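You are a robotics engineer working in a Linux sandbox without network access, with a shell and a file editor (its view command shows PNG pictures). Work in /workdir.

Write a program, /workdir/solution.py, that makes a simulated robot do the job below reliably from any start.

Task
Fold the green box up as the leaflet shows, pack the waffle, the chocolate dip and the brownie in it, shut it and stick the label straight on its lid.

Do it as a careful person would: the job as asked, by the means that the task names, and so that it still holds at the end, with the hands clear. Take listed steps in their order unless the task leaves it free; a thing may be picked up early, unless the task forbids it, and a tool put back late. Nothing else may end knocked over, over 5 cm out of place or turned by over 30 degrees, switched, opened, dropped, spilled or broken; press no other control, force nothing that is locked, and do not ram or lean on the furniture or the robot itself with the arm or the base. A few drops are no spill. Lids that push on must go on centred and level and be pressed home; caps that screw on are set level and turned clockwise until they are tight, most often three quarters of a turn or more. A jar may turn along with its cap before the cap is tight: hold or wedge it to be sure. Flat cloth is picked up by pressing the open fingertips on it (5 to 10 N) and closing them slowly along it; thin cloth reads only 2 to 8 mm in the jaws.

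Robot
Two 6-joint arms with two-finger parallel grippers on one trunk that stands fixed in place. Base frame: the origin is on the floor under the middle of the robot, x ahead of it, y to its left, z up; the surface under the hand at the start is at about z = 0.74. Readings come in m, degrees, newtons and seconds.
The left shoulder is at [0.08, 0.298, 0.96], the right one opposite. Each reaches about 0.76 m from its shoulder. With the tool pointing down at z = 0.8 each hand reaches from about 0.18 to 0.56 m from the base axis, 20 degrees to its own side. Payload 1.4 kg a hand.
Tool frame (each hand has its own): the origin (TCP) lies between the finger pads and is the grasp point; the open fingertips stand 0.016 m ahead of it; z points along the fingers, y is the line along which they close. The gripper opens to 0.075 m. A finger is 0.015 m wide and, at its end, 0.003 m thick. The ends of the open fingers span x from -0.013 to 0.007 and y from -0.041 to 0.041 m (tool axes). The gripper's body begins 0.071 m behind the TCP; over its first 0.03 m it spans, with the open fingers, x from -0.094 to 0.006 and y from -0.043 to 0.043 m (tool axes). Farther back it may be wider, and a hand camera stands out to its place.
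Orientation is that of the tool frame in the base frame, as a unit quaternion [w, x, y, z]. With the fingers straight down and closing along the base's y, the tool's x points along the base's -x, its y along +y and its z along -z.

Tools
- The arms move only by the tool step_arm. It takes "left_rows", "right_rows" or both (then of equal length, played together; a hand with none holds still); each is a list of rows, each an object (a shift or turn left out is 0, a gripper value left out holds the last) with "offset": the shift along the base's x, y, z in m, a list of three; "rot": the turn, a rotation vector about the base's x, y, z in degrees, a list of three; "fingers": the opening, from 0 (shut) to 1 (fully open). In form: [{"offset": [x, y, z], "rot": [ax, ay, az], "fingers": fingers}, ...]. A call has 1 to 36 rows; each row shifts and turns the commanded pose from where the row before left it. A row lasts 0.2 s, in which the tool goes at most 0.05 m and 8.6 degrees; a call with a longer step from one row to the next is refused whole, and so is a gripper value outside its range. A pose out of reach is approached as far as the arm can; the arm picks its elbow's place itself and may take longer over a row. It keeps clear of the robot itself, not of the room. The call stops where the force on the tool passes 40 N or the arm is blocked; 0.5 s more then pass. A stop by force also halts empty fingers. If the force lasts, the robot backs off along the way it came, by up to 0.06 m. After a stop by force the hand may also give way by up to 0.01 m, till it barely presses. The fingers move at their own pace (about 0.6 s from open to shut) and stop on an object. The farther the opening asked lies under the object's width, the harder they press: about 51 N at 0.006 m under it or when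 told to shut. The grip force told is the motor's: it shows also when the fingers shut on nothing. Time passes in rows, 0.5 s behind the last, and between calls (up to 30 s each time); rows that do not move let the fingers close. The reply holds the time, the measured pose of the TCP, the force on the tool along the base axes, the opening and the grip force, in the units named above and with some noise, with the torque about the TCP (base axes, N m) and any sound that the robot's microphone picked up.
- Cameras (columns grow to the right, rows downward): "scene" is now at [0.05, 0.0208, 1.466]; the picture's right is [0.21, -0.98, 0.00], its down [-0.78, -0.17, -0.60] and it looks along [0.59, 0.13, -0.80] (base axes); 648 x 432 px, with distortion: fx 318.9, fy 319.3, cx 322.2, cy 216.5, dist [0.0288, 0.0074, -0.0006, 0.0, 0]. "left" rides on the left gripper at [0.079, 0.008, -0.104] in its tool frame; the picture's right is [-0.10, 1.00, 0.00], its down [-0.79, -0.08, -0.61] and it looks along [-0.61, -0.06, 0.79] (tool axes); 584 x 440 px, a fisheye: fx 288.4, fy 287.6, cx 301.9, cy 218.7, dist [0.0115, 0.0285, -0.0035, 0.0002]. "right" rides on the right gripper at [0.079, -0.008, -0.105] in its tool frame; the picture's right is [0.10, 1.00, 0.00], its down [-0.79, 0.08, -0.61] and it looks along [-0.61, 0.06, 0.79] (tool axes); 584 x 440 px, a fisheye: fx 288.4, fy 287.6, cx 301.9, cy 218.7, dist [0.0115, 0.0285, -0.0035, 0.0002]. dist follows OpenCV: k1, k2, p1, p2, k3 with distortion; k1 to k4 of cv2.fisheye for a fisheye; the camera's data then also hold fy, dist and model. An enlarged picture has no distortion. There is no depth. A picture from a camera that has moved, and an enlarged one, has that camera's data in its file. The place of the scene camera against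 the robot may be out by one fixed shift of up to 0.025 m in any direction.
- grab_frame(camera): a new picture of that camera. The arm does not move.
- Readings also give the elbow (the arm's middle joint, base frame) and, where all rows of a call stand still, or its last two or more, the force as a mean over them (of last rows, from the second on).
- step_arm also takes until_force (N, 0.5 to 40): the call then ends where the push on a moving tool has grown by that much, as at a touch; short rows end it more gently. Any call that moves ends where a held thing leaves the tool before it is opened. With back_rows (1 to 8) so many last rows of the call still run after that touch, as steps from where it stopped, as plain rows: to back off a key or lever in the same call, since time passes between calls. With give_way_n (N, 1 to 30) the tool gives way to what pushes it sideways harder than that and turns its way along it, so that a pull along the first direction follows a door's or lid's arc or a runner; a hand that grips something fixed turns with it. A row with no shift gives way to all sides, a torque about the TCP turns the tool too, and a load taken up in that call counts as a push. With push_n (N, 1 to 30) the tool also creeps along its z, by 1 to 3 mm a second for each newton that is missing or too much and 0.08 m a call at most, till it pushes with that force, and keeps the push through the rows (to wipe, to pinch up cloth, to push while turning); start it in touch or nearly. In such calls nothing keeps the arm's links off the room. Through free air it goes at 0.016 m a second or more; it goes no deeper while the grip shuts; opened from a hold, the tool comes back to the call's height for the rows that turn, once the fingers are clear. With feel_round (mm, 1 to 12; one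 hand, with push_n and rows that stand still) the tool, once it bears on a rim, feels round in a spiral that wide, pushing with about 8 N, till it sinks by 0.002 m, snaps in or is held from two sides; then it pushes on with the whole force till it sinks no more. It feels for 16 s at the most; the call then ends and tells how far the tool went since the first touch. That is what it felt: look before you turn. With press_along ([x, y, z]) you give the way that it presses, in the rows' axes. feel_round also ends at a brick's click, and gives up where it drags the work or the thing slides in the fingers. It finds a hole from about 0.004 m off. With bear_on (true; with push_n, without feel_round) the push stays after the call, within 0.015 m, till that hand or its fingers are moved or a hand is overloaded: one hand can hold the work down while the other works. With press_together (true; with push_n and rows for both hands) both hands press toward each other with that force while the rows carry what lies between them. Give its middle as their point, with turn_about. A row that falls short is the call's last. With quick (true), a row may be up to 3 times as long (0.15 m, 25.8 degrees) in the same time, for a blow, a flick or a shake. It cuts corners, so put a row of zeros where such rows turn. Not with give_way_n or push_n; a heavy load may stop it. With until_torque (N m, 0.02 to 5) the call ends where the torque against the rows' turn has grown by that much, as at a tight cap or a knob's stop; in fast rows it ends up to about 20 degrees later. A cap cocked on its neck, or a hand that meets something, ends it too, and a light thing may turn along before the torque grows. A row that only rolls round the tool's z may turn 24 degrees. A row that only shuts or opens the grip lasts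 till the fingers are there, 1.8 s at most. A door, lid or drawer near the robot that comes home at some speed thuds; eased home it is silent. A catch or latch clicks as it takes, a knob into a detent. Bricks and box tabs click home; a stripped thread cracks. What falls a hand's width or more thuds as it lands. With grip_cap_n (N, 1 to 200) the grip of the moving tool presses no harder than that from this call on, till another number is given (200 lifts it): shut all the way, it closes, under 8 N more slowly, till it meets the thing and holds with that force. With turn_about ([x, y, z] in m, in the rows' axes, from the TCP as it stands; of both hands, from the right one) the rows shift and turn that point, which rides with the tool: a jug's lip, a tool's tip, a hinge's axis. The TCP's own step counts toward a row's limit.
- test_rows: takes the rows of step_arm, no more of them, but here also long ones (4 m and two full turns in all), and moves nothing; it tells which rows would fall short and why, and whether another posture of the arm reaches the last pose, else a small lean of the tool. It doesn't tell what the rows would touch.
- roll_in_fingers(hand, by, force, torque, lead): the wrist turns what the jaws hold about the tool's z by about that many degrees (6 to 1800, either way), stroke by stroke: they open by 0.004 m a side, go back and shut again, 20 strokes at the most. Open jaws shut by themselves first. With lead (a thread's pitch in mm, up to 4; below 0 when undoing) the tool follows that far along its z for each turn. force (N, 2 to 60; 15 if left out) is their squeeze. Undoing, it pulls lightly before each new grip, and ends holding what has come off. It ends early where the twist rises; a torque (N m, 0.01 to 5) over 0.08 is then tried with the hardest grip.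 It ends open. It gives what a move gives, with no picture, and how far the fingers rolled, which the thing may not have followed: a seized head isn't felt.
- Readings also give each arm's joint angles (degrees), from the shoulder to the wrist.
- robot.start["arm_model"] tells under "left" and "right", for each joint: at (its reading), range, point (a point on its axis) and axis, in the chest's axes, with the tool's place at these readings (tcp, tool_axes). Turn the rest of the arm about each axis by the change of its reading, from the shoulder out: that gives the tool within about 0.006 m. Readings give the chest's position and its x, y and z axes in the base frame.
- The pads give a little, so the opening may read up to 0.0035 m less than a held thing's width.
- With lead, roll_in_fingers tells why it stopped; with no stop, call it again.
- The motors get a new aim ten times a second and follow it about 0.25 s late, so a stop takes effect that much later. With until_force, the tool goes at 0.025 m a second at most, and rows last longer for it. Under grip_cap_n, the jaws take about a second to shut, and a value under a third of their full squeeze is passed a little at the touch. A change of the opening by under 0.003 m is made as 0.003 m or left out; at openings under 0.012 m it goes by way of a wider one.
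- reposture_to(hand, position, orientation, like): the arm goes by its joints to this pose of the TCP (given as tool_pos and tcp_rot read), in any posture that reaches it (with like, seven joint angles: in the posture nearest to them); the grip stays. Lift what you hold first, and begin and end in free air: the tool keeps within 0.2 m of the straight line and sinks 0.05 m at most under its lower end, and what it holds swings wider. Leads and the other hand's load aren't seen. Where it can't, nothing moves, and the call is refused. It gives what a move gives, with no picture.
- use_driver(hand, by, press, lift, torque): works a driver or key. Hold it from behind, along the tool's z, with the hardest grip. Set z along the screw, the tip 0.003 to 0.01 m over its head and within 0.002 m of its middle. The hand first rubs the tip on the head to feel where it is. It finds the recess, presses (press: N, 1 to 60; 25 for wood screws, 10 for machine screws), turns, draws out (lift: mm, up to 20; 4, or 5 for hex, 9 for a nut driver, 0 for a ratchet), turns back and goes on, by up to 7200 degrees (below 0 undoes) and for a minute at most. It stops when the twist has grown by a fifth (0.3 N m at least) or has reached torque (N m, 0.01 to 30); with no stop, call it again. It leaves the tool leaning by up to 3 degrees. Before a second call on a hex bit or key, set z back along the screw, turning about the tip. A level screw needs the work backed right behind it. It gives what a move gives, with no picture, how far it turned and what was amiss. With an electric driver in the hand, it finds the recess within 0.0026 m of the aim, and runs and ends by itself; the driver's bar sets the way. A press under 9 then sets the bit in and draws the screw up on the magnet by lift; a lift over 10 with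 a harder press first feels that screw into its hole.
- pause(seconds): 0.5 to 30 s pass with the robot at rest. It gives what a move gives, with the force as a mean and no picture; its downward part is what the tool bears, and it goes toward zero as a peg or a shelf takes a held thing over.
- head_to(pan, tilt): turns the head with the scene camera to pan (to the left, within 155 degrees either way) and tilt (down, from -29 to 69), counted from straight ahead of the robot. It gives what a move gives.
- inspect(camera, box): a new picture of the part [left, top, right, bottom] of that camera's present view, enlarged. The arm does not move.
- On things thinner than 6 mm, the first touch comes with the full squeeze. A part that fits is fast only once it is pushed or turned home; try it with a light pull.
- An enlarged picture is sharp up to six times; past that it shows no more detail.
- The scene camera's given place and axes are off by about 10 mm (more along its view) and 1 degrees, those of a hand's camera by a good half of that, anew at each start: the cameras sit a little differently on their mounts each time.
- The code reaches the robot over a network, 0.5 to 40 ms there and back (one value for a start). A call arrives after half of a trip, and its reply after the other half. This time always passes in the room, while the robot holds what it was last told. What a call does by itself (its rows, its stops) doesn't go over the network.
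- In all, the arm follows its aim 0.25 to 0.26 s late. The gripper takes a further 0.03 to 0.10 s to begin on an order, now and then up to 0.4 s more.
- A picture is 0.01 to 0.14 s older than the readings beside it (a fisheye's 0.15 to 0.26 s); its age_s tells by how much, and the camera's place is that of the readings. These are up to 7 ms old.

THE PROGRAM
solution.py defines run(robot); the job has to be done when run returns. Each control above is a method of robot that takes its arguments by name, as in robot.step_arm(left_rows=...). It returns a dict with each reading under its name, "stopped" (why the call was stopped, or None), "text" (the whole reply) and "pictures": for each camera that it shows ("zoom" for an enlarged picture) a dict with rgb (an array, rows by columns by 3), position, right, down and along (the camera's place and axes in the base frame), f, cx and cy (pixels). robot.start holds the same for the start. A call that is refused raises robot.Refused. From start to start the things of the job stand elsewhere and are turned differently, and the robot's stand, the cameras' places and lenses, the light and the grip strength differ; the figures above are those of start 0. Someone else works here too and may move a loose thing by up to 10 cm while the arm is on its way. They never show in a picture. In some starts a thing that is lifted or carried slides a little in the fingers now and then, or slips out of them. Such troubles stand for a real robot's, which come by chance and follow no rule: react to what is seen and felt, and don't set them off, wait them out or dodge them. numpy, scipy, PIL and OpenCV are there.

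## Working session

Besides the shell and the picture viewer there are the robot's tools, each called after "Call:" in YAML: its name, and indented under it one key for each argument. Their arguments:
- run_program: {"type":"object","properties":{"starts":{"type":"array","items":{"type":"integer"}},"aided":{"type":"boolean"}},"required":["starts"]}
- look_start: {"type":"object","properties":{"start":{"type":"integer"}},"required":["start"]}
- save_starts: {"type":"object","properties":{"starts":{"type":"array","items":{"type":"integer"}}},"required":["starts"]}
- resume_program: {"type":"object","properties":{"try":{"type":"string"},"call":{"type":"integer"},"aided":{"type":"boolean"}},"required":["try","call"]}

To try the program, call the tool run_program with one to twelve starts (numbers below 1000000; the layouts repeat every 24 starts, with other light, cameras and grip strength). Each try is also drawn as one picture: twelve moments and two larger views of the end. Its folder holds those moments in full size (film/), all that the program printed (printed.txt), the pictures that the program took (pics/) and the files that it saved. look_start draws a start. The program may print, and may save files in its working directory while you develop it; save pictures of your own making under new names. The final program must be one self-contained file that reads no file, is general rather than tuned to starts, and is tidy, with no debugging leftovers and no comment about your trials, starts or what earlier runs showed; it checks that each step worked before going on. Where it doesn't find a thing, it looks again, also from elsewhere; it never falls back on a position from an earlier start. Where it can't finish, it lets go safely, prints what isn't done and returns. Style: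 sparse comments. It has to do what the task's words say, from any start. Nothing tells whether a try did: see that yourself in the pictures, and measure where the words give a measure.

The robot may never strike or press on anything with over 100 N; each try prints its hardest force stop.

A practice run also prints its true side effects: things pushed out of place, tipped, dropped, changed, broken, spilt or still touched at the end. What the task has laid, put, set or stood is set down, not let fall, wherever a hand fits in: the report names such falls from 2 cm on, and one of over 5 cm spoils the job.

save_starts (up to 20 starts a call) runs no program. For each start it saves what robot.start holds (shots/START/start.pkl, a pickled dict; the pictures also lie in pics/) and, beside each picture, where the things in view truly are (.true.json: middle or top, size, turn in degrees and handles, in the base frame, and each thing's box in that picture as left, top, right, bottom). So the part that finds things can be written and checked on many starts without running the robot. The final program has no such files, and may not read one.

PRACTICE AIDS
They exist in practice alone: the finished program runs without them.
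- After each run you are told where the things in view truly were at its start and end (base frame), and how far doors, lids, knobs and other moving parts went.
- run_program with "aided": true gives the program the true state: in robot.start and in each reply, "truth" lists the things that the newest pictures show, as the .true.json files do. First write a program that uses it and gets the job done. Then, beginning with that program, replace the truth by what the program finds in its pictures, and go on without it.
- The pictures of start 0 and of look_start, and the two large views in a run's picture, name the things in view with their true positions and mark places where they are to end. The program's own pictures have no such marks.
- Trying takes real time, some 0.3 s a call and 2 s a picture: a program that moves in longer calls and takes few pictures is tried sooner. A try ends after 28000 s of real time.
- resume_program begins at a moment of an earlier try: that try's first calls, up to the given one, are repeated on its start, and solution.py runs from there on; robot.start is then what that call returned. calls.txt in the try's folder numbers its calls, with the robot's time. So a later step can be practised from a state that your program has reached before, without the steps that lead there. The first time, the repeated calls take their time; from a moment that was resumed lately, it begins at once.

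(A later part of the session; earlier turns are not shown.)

```bash
cd /workdir && ls && wc -l src/*.py exp/*.py && cat build.sh
```

```text
__pycache__
build.sh
exp
last.sh
pics
runs
shots
solution.py
src
src_bak_050
src_bak_065
src_bak_070
src_bak_071
src_bak_073
src_bak_074
src_bak_078
src_bak_079
src_bak_080
src_bak_081
start0
tmp
   143 src/00_head.py
   160 src/10_model.py
   361 src/20_arm.py
   127 src/30_calib.py
   176 src/35_see.py
   175 src/50_job.py
    57 src/55_slide.py
   183 src/56_food.py
    80 src/57_layout.py
   342 src/60_fold.py
   126 src/70_lid.py
   132 src/75_label.py
   173 src/80_main.py
    60 exp/aid.py
    32 exp/calib.py
   105 exp/dev.py
    15 exp/e1.py
    17 exp/e10.py
    17 exp/e11.py
    27 exp/e12.py
    12 exp/e13.py
     4 exp/e14.py
     4 exp/e15.py
    18 exp/e2.py
    13 exp/e3.py
    26 exp/e4.py
    27 exp/e5.py
    34 exp/e6.py
    30 exp/e7.py
    28 exp/e8.py
    34 exp/e9.py
    22 exp/f1.py
    16 exp/f2.py
    12 exp/f3.py
     1 exp/from.py
    24 exp/g1.py
    12 exp/h1.py
     7 exp/h2.py
    15 exp/h3.py
     5 exp/h4.py
    19 exp/k1.py
    26 exp/k2.py
    12 exp/k3.py
     1 exp/l1.py
    42 exp/m1.py
    17 exp/prim.py
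     7 exp/r1.py
     6 exp/r2.py
  2982 total
#!/bin/bash
# ./build.sh exp/x.py [checkpoint.pkl]
cd /workdir; (for f in src/*.py exp/dev.py $1; do cat $f; echo; echo; done
if [ -n "$2" ]; then python3 -c "
import base64,zlib,pickle,sys
b=open('$2','rb').read(); print('CK=%r'%base64.b64encode(zlib.compress(b)).decode()); print('resume at call',pickle.loads(b)[0],file=sys.stderr)"; fi) > solution.py; python3 -m py_compile solution.py && echo built
```

```bash
cd /workdir && cat src/00_head.py src/10_model.py src/35_see.py
```

```text
import re
from contextlib import suppress
from itertools import chain, islice, product

import numpy as np
import cv2
from scipy.ndimage import map_coordinates
from scipy.optimize import least_squares
from scipy.spatial import cKDTree
from scipy.spatial.transform import Rotation

HANDS = ("left", "right")
TABLE = 0.74


# ---------------------------------------------------------------- geometry

def unit(v):
    v = np.asarray(v, float)
    return v / (np.linalg.norm(v) + 1e-12)


def expm(w):
    return cv2.Rodrigues(np.asarray(w, float))[0]


def logm(R):
    return Rotation.from_matrix(R).as_rotvec()


def rx(deg):
    return expm([np.radians(deg), 0, 0])


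def ry(deg):
    return expm([0, np.radians(deg), 0])


def rz(deg):
    return expm([0, 0, np.radians(deg)])


def pose(p=(0, 0, 0), R=None):
    T = np.eye(4)
    T[:3, 3] = p
    if R is not None:
        T[:3, :3] = R
    return T


def inv(T):
    return pose(-T[:3, :3].T @ T[:3, 3], T[:3, :3].T)


def apply(T, P):
    return np.asarray(P, float) @ T[:3, :3].T + T[:3, 3]


def hinge(point, axis, rad):
    R = expm(np.asarray(axis, float) * rad)
    return pose(point - R @ point, R)


def blend(A, B, s):
    turn = logm(B[:3, :3] @ A[:3, :3].T)
    return pose(A[:3, 3] + s * (B[:3, 3] - A[:3, 3]), expm(s * turn) @ A[:3, :3])


def gap(A, B):
    return np.linalg.norm(B[:3, 3] - A[:3, 3]), np.degrees(np.linalg.norm(logm(B[:3, :3] @ A[:3, :3].T)))


def polar(degrees, radius):
    return radius * np.cos(np.radians(degrees)), radius * np.sin(np.radians(degrees))


def tan(degrees):
    return np.tan(np.radians(degrees))


def wrap(deg):
    return (deg + 180.0) % 360.0 - 180.0


def read_pose(reply, hand):
    w, x, y, z = reply[hand + "_tcp_rot"]
    return pose(reply[hand + "_tool_pos"], Rotation.from_quat([x, y, z, w]).as_matrix())


DOWN = np.diag([-1.0, 1.0, -1.0])
REAL_JOINTS = [0, 1, 3, 4, 5, 6]


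def read_joints(reply, hand):
    return np.radians(np.array(reply[hand + "_joint angles"], float)[REAL_JOINTS])


class Chain:
    """Kinematics of one arm, in the base frame."""

    def __init__(self, start, hand):
        m = start["arm_model"][hand]
        chest = pose(start["chest position"], np.array(start["chest axes"], float).T)
        self.zero = np.radians(np.array(m["at"], float)[REAL_JOINTS])
        self.low, self.high = np.radians(np.array(m["range"], float)[REAL_JOINTS]).T
        self.points = apply(chest, np.array(m["point"], float)[REAL_JOINTS])
        self.axes = np.array([chest[:3, :3] @ unit(a) for a in np.array(m["axis"], float)[REAL_JOINTS]])
        R = Rotation.from_matrix(np.array(m["tool_axes"], float).T).as_matrix()
        self.home = chest @ pose(m["tcp"], R)

    def frames(self, q):
        T, points, axes = np.eye(4), np.zeros((6, 3)), np.zeros((6, 3))
        for i in range(6):
            points[i] = T[:3, :3] @ self.points[i] + T[:3, 3]
            axes[i] = T[:3, :3] @ self.axes[i]
            T = T @ hinge(self.points[i], self.axes[i], q[i] - self.zero[i])
        return T @ self.home, points, axes

    def fk(self, q):
        return self.frames(q)[0]

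    def jacobian(self, q):
        T, points, axes = self.frames(q)
        return T, np.vstack([np.cross(axes, T[:3, 3] - points).T, axes.T])

    def ik(self, goal, q, margin=(0.0, 0.0), stiff=0.15):
        low, high = self.low + margin[0], self.high - margin[1]
        q = np.array(q, float)
        weight = np.array([1, 1, 1, stiff, stiff, stiff])
        for _ in range(40):
            T, J = self.jacobian(q)
            e = np.r_[goal[:3, 3] - T[:3, 3], logm(goal[:3, :3] @ T[:3, :3].T)] * weight
            J = J * weight[:, None]
            for _ in range(3):
                dq = np.linalg.solve(J.T @ J + 2e-5 * np.eye(6), J.T @ e)
                stuck = ((q <= low) & (dq < 0)) | ((q >= high) & (dq > 0))
                if not stuck.any():
                    break
                J[:, stuck] = 0
            before, q = q, np.clip(q + dq * min(1.0, 0.35 / (np.abs(dq).max() + 1e-9)), low, high)
            if np.abs(q - before).max() < 5e-5:
                break
        return q, np.abs(e).max()
# ---------------------------------------------------------------- the box
# Box frame: origin in the middle of its floor, x to its right, y toward the lid, z up.

def mirrored(points, sx=1, sy=1):
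    return [(sx * x, sy * y) for x, y in points][::sx * sy]


def box_panels():
    """name: (parent, point on the crease, axis of folding, outline), in mm on the flat blank."""
    ear = [(100, 65), (152.5, 65), (156.3, 68.8), (156.3, 110.7), (131, 125), (100, 127)]
    wing = [(92.2, 132.7), (101.5, 133.7), (110.5, 137.5), (120.3, 144.3), (131.5, 155.5), (143, 171),
            (150.3, 182.5), (150.3, 221.5), (92.2, 242.5)]
    corner = [(87, 249.1), (87, 289), (85, 297.5), (79.5, 305.5), (73.5, 309.2), (65, 311)]
    notch = [(-11, -129.3), (-9.5, -123.6), (-5.5, -119.6), (0, -118.1), (5.5, -119.6), (9.5, -123.6), (11, -129.3)]

    def rect(x0, x1, y0, y1):
        return [(x0, y0), (x1, y0), (x1, y1), (x0, y1)]

    panels = {
        "floor": (None, (0, 0), (1, 0), rect(-103.3, 103.3, -61.6, 61.6)),
        "front": ("floor", (0, -61.6), (-1, 0), [(-100, -129.3)] + notch + [(100, -129.3), (100, -61.6), (-100, -61.6)]),
        "back": ("floor", (0, 61.6), (1, 0), rect(-100, 100, 61.6, 129.7)),
        "lid": ("back", (0, 129.7), (1, 0), rect(-92.2, 92.2, 129.7, 249.1)),
        "tuck": ("lid", (0, 249.1), (1, 0), corner + mirrored(corner, -1)),
    }
    for s, side in ((-1, "L"), (1, "R")):
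        axis = (0, -s)
        panels["fear" + side] = ("front", (100 * s, 0), axis, mirrored(ear, s, -1))
        panels["bear" + side] = ("back", (100 * s, 0), axis, mirrored(ear, s))
        panels["wing" + side] = ("lid", (92.2 * s, 0), axis, mirrored(wing, s))
        panels["outer" + side] = ("floor", (103.3 * s, 0), axis, mirrored(rect(103.3, 171.3, -62.7, 62.7), s))
        panels["top" + side] = ("outer" + side, (171.3 * s, 0), axis, mirrored(rect(171.3, 178.1, -58.2, 58.2), s))
        panels["inner" + side] = ("top" + side, (178.1 * s, 0), axis,
                                  mirrored([(178.1, -58.2), (242.5, -55.5), (242.5, 55.5), (178.1, 58.2)], s))
    return {name: (parent, np.array([*point, 0]) / 1000, np.array([*axis, 0.0]),
                   np.array([(x, y, 0) for x, y in outline]) / 1000)
            for name, (parent, point, axis, outline) in panels.items()}


PANELS = box_panels()
CREASES = [name for name in PANELS if name != "floor"]
CARD = 0.0016


def panel_poses(T, angles):
    poses = {}
    for name, (parent, point, axis, _) in PANELS.items():
        poses[name] = T if parent is None else poses[parent] @ hinge(point, axis, np.radians(angles.get(name, 0.0)))
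    return poses


def inside(outline, P):
    x, y = P[:, 0, None], P[:, 1, None]
    a, b = outline, np.roll(outline, -1, 0)
    dy = np.where(b[:, 1] == a[:, 1], 1e-12, b[:, 1] - a[:, 1])
    crossing = ((a[:, 1] > y) != (b[:, 1] > y)) & (x < a[:, 0] + (y - a[:, 1]) * (b[:, 0] - a[:, 0]) / dy)
    return crossing.sum(1) % 2 == 1


def edge_samples(step=0.005):
    """Points along every panel's outline: place, direction, panel, and whether it is a cut edge."""
    points, tangents, owners = [], [], []
    for k, (_, _, _, outline) in enumerate(PANELS.values()):
        for a, b in zip(outline, np.roll(outline, -1, 0)):
            n = int(round(np.linalg.norm(b - a) / step))
            for i in range(n):
                points.append(a + (b - a) * (i + 0.5) / n)
                tangents.append(unit(b - a))
                owners.append(k)
    points, tangents = np.array(points), np.array(tangents)
    outward = np.cross(tangents, [0, 0, 1.0])
    cut = ~np.any([inside(p[3], points + 0.001 * outward) for p in PANELS.values()], 0)
    open_edge = ~np.any([inside(p[3], points + 0.006 * outward) for p in PANELS.values()], 0)
    return points, tangents, outward, np.array(owners), cut, open_edge


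EDGE_POINT, EDGE_ALONG, EDGE_OUT, EDGE_OWNER, EDGE_CUT, EDGE_OPEN = edge_samples()
UPRIGHT = {name: 0.0 if name.startswith(("lid", "tuck", "wing")) else 90.0 for name in CREASES}
SHUT = dict.fromkeys(CREASES, 90.0)


def grid(xs, ys):
    return np.array([(x, y, 0) for x in xs for y in ys], float)


def face_samples(outline, step=0.008):
    P = grid(*(np.linspace(a + 2e-4, b - 2e-4, int((b - a) / step) + 2) for a, b in zip(outline.min(0)[:2], outline.max(0)[:2])))
    return P[inside(outline, P)]


FACES = {name: face_samples(panel[3]) for name, panel in PANELS.items()}


def box_points(B, angles):
    return np.concatenate([apply(T, FACES[name]) for name, T in panel_poses(B, angles).items()])


# ---------------------------------------------------------------- cameras

class View:
    """A picture with its camera; T maps camera axes (right, down, along) to the base frame."""

    def __init__(self, picture):
        self.rgb = np.asarray(picture["rgb"])
        R = np.array([picture["right"], picture["down"], picture["along"]], float).T
        self.T = pose(picture["position"], Rotation.from_matrix(R).as_matrix())
        self.f = np.array([picture["f"], picture.get("fy", picture["f"])], float)
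        self.c = np.array([picture["cx"], picture["cy"]], float)
        self.model = picture.get("model")
        self.dist = np.array(picture.get("dist", np.zeros(5)), float)
        self.size = np.array(self.rgb.shape[1::-1])
        self.smooth = cv2.GaussianBlur(self.rgb.astype(np.float32), (0, 0), 0.7)
        r, g, b = np.moveaxis(self.smooth, -1, 0)
        self.light = (r + g + b) / 3
        self.green = g - (r + b) / 2
        self.greenness = np.minimum(g - r, 1.6 * (g - b)) / (g + 12)

    def project(self, P, T=None):
        T = self.T if T is None else T
        d = (np.asarray(P, float) - T[:3, 3]) @ T[:3, :3]
        k = self.dist
        if self.model == "fisheye":
            r = np.hypot(d[..., 0], d[..., 1]) + 1e-12
            t = np.minimum(np.arctan2(r, d[..., 2]), 1.7)
            m = d[..., :2] * (t * (1 + t**2 * (k[0] + t**2 * (k[1] + t**2 * (k[2] + t**2 * k[3])))) / r)[..., None]
        else:
            m = d[..., :2] / np.maximum(d[..., 2:], 1e-3)
            if self.model:
                x, y = m[..., 0], m[..., 1]
                r2 = np.minimum(x * x + y * y, 3.0)
                s = 1 + r2 * (k[0] + r2 * (k[1] + r2 * k[4]))
                m = np.stack([x * s + 2 * k[2] * x * y + k[3] * (r2 + 2 * x * x),
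                              y * s + k[2] * (r2 + 2 * y * y) + 2 * k[3] * x * y], -1)
        return m * self.f + self.c

    def rays(self, pixels):
        m = ((np.asarray(pixels, float) - self.c) / self.f).reshape(-1, 1, 2)
        if self.model == "fisheye":
            m = cv2.fisheye.undistortPoints(m, np.eye(3), self.dist[:4])
        elif self.model:
            m = cv2.undistortPoints(m, np.eye(3), self.dist)
        d = np.c_[m.reshape(-1, 2), np.ones(len(m))] @ self.T[:3, :3].T
        return d / np.linalg.norm(d, axis=1, keepdims=True)

    def on_plane(self, pixels, z):
        d = self.rays(pixels)
        return self.T[:3, 3] + d * ((z - self.T[2, 3]) / np.minimum(d[:, 2], -1e-3))[:, None]

    def within(self, pixels, border=3):
        ok = np.all((pixels > border) & (pixels < self.size - 1 - border), -1)
        if self.model == "fisheye":
            ok &= np.linalg.norm((pixels - self.c) / self.f, axis=-1) < 1.02
        return ok

    def sample(self, layer, pixels):
        return map_coordinates(layer, [pixels[..., 1], pixels[..., 0]], order=1, mode="nearest")


def nudge(T, x):
    return pose(T[:3, 3] + x[:3], expm(x[3:6]) @ T[:3, :3])
# ---------------------------------------------------------------- seeing the box

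def owner_map():
    """Which panel each square millimetre of the blank belongs to."""
    owners = np.full((640, 640), -1, np.int16)
    for k, (_, _, _, outline) in enumerate(PANELS.values()):
        cv2.fillPoly(owners, [np.round((outline[:, :2] * 1000 + 320) * 8).astype(np.int32)], k, shift=3)
    return owners


OWNERS = owner_map()
EDGE_BESIDE = OWNERS[tuple(np.round((EDGE_POINT + 0.002 * EDGE_OUT)[:, 1::-1] * 1000 + 320).astype(int).T)]


SWING = {"fron": (0, 120), "fear": (-80, 132), "bear": (0, 132), "back": (0, 94), "lid": (-20, 92), "tuck": (0, 140),
         "wing": (-8, 132), "oute": (0, 96), "topL": (0, 100), "topR": (0, 100), "inne": (0, 112)}


def square(size):
    return np.ones((size, size), np.uint8)


def ridge_points(view, gx, gy, where, least):
    """Places, to a fraction of a pixel, and directions of the steepest slopes."""
    strength = np.hypot(gx, gy)
    y, x = np.nonzero(where & (strength > least))
    p, n, here = np.c_[x, y].astype(float), np.c_[gx[y, x], gy[y, x]] / strength[y, x, None], strength[y, x]
    before, after = view.sample(strength, p - n), view.sample(strength, p + n)
    p = p + n * (0.5 * (before - after) / np.minimum(before - 2 * here + after, -1e-9))[:, None]
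    return np.c_[p, n][(here >= before) & (here > after)]


def slopes(layer):
    return cv2.Sobel(layer, cv2.CV_32F, 1, 0) / 8, cv2.Sobel(layer, cv2.CV_32F, 0, 1) / 8


def balls_mask(view, centres, radii):
    mask = np.zeros(view.light.shape, np.uint8)
    depth = (centres - view.T[:3, 3]) @ view.T[:3, 2]
    for p, r in zip(view.project(centres[depth > 0.1]), (radii / depth)[depth > 0.1] * view.f[0]):
        cv2.circle(mask, tuple(int(v) for v in np.clip(p, -9999, 9999)), int(r), 1, -1)
    return mask


class Sighting:
    """Fits the box's place and its creases' angles to one picture; `hidden` marks where other things may cover it."""

    SPACE = np.array([1, 1, 6, 6])

    def __init__(self, view, hidden):
        self.view = view
        green = (view.greenness > 0.13).astype(np.uint8)
        covered = cv2.morphologyEx(hidden & (1 - green), cv2.MORPH_OPEN, square(7))
        self.free = 1 - cv2.dilate(covered, square(5))
        deep = cv2.erode(green, square(5))
        shades = ridge_points(view, *slopes(np.log(view.light + 8)), deep > 0, 0.055)
        self.points = np.r_[ridge_points(view, *slopes(-np.clip(view.greenness, 0.03, 0.22)), self.free > deep, 0.022), shades, shades * [1, 1, -1, -1]]
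        self.tree = cKDTree(self.points * self.SPACE)
        self.some = self.points[np.round(self.points[:, :2]).astype(int)[np.arange(len(self.points)), np.abs(self.points[:, 2:]).argmin(1)] % 3 == 0]
        self.evidence = (2.0 * cv2.morphologyEx(green, cv2.MORPH_CLOSE, square(5)) - 1).astype(np.float32)
        self.evidence = cv2.resize(self.evidence * (1 - covered), None, fx=0.5, fy=0.5, interpolation=cv2.INTER_AREA)

    def outline(self, B, angles, only=slice(None)):
        """The panels' poses, the camera's place in each, and points round the faces that are turned to it."""
        poses = np.array(list(panel_poses(B, angles).values()))
        eye = np.einsum("kji,kj->ki", poses[:, :3, :3], self.view.T[:3, 3] - poses[:, :3, 3])
        owner = EDGE_OWNER[only]
        local = EDGE_POINT[only] - np.outer(eye[owner, 2] < 0, [0, 0, CARD])
        return poses, eye, np.einsum("nij,nj->ni", poses[owner, :3, :3], local) + poses[owner, :3, 3]

    def silhouette(self, poses):
        mask = np.zeros(self.evidence.shape, np.uint8)
        corners = self.view.project(np.concatenate([apply(T, panel[3]) for T, panel in zip(poses, PANELS.values())]))
        for polygon in np.split(np.clip(corners * 4 - 2, -9999, 9999).astype(np.int32), np.cumsum([len(p[3]) for p in PANELS.values()])[:-1]):
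            cv2.fillPoly(mask, [polygon], 1, shift=3)
        return mask

    def edges(self, B, angles):
        """The box's edges that should show: their numbers, pixels with outward directions, and lengths; also the panels' poses."""
        poses, eye, P = self.outline(B, angles)
        i = np.nonzero(EDGE_CUT | (np.sum(poses[EDGE_OWNER, :3, 2] * poses[EDGE_BESIDE, :3, 2], 1) < 0.85))[0]
        local = (P[i] - poses[:, None, :3, 3]) @ poses[:, :3, :3] + [0, 0, CARD / 2]
        k, j = np.nonzero((local[..., 2] * eye[:, None, 2] < 0) & (np.abs(local[..., 2]) > CARD))
        A, C = local[k, j], eye[k]
        x, y = np.clip((A + (C - A) * (A[:, 2:] / (A[:, 2:] - C[:, 2:])))[:, :2] * 1000 + 320.5, 0, 639).astype(int).T
        i = np.delete(i, j[OWNERS[y, x] == k])
        sight = eye[EDGE_OWNER[i]] - EDGE_POINT[i]
        striped = EDGE_CUT[i] & (np.sum(sight * EDGE_OUT[i], 1) > 0)
        out = EDGE_OUT[i] - np.outer(np.sign(sight[:, 2]) * striped, [0, 0, 1])
        p, along, out = self.view.project(P[i] + 0.001 * np.einsum("nij,cnj->cni", poses[EDGE_OWNER[i], :3, :3], [0 * out, EDGE_ALONG[i], out]))
        n = (along - p)[:, ::-1] * [-1, 1]
        length = np.linalg.norm(n, axis=1) + 1e-9
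        n *= (np.sign(np.sum(n * (out - p), 1)) / length)[:, None]
        x, y = np.clip(p + 0.5, 0, self.view.size - 1).astype(int).T
        ok = self.view.within(p) & (self.free[y, x] > 0)
        return i[ok], np.c_[p - n * np.where(striped, INSET[0], INSET[1])[:, None], n][ok], length[ok], poses

    def score(self, B, angles, blur):
        """How much of the picture's edges and green this shape explains, less what it would show and isn't there."""
        i, model, length, poses = self.edges(B, angles)
        if len(i) < 10:
            return -1e4
        missing = 1 - np.exp(-0.5 * (self.tree.query(model * self.SPACE, distance_upper_bound=4 * blur)[0] / (blur + 0.7)) ** 2)
        d, k = cKDTree(model * self.SPACE).query(self.some * self.SPACE, distance_upper_bound=3.5 + 2 * blur)
        seen, k = self.some[np.isfinite(d)], k[np.isfinite(d)]
        explained = np.exp(-0.5 * (np.sum((seen - model[k])[:, :2] * model[k, 2:], 1) / blur) ** 2)
        return (3 * explained.sum() - 5 * (missing * length) @ np.where(EDGE_CUT[i], 0.6, 0.15)
                + 0.5 * cv2.sumElems(self.evidence * self.silhouette(poses))[0])

    def locate(self, B, angles, reach=40, turns=range(-18, 19, 3)):
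        """The box's rough place, by its green alone."""
        best, padded = (-np.inf, B), np.pad(self.evidence, reach)
        for turn in turns:
            turned = slid(B, [0, 0, np.radians(turn)])
            match = cv2.matchTemplate(padded, self.silhouette(panel_poses(turned, angles).values()).astype(np.float32), cv2.TM_CCORR)
            _, most, _, spot = cv2.minMaxLoc(match)
            middle = self.view.project(B[:3, 3])
            a, b = self.view.on_plane([middle, middle + 2 * (np.array(spot) - reach)], TABLE)
            best = max(best, (most - abs(turn), shifted(turned, b - a)), key=lambda b: b[0])
        return best[1]

    def refine(self, B, angles, loose, reaches):
        """Draws the model's edges onto the picture's; `loose` tells for each crease by how much it may be off."""
        names, given = list(loose), np.array([angles[name] for name in loose])
        x, spread = np.zeros(3 + len(names)), np.r_[20, 20, 10, list(loose.values())]

        def shape(x):
            return slid(B, x[:3] * [0.001, 0.001, np.pi / 180]), {**angles, **dict(zip(names, given + x[3:]))}

        for reach in reaches:
            i, model, length, _ = self.edges(*shape(x))
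            d, k = self.tree.query(model * self.SPACE, distance_upper_bound=reach + 1.5)
            ok = np.isfinite(d)
            i, model, length = i[ok], model[ok], length[ok]
            error = np.sum((self.points[k[ok]] - model)[:, :2] * model[:, 2:], 1)
            now, *moved = (self.view.project(self.outline(*shape(x + dx), i)[2]) for dx in np.r_[[0 * x], 0.02 * np.eye(len(x))])
            J = np.clip(np.sum((moved - now) * model[:, 2:], -1).T / 0.02, -12, 12)
            weight = 0.3 * length * np.where(EDGE_CUT[i], 1, 0.5) / (1 + (2.5 * error / reach) ** 2)
            x += np.linalg.solve(J.T * weight @ J + np.diag(spread ** -2.0), J.T * weight @ error - x / spread ** 2)
        return shape(x)

    def search(self, B, angles, names, loose):
        """The best angles for these creases, out of their whole swing."""
        steps = {1: [2 if names[0] == "back" else 4], 2: [6, 10], 3: [8, 14, 22]}[len(names)]
        tries = np.array([[angles[name] for name in names], *product(*(np.arange(*SWING[name[:4]], step) for name, step in zip(names, steps)))])
        scores = np.array([self.score(B, {**angles, **dict(zip(names, row))}, 1.5 + len(names)) for row in tries])
        found = []
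        for k in range(4):
            row = tries[scores.argmax() if k else 0]
            scores[(np.abs(tries - row) <= np.multiply(steps, 1.6 if k else 0.5)).all(1)] = -np.inf
            shape = self.refine(B, {**angles, **dict(zip(names, row))}, {name: 25 if name in names else loose[name] for name in loose}, (6, 4, 2.5))
            found.append((self.score(*shape, 1.2) + 12 * (k == 0), shape))
        return max(found, key=lambda f: f[0])[1]

    def doubt(self, B, angles):
        """For each panel, the length of its cut edges that show in the picture and of those that fail to."""
        i, model, length, _ = self.edges(B, angles)
        there = self.tree.query(model * self.SPACE)[0] < 3
        return {name: [5 * length[EDGE_CUT[i] & (EDGE_OWNER[i] == k) & (there == t)].sum() for t in (True, False)] for k, name in enumerate(PANELS)}

    def fit(self, B, angles, groups, free):
        """The box's place and angles. The creases in `groups` have been worked on; the others in `free` may have given a little."""
        loose = dict.fromkeys(free, 3.0)
        starts = [self.refine(start, angles, {}, (8, 5, 3)) for start in (B, self.locate(B, angles))]
        B, angles = max(starts, key=lambda shape: self.score(*shape, 1.5))
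        for names in groups:
            B, angles = self.search(B, angles, names.split(), loose)
        B, angles = self.refine(B, angles, loose, (4, 2.5))
        for name in free:
            there, missing = self.doubt(B, angles)[name]
            if missing > 15 + 0.4 * there:
                B, angles = self.search(B, angles, [name], loose)
        return self.refine(B, angles, dict.fromkeys(free, 10.0), (2.5, 2))


INSET = [0.8, 0.2]
```

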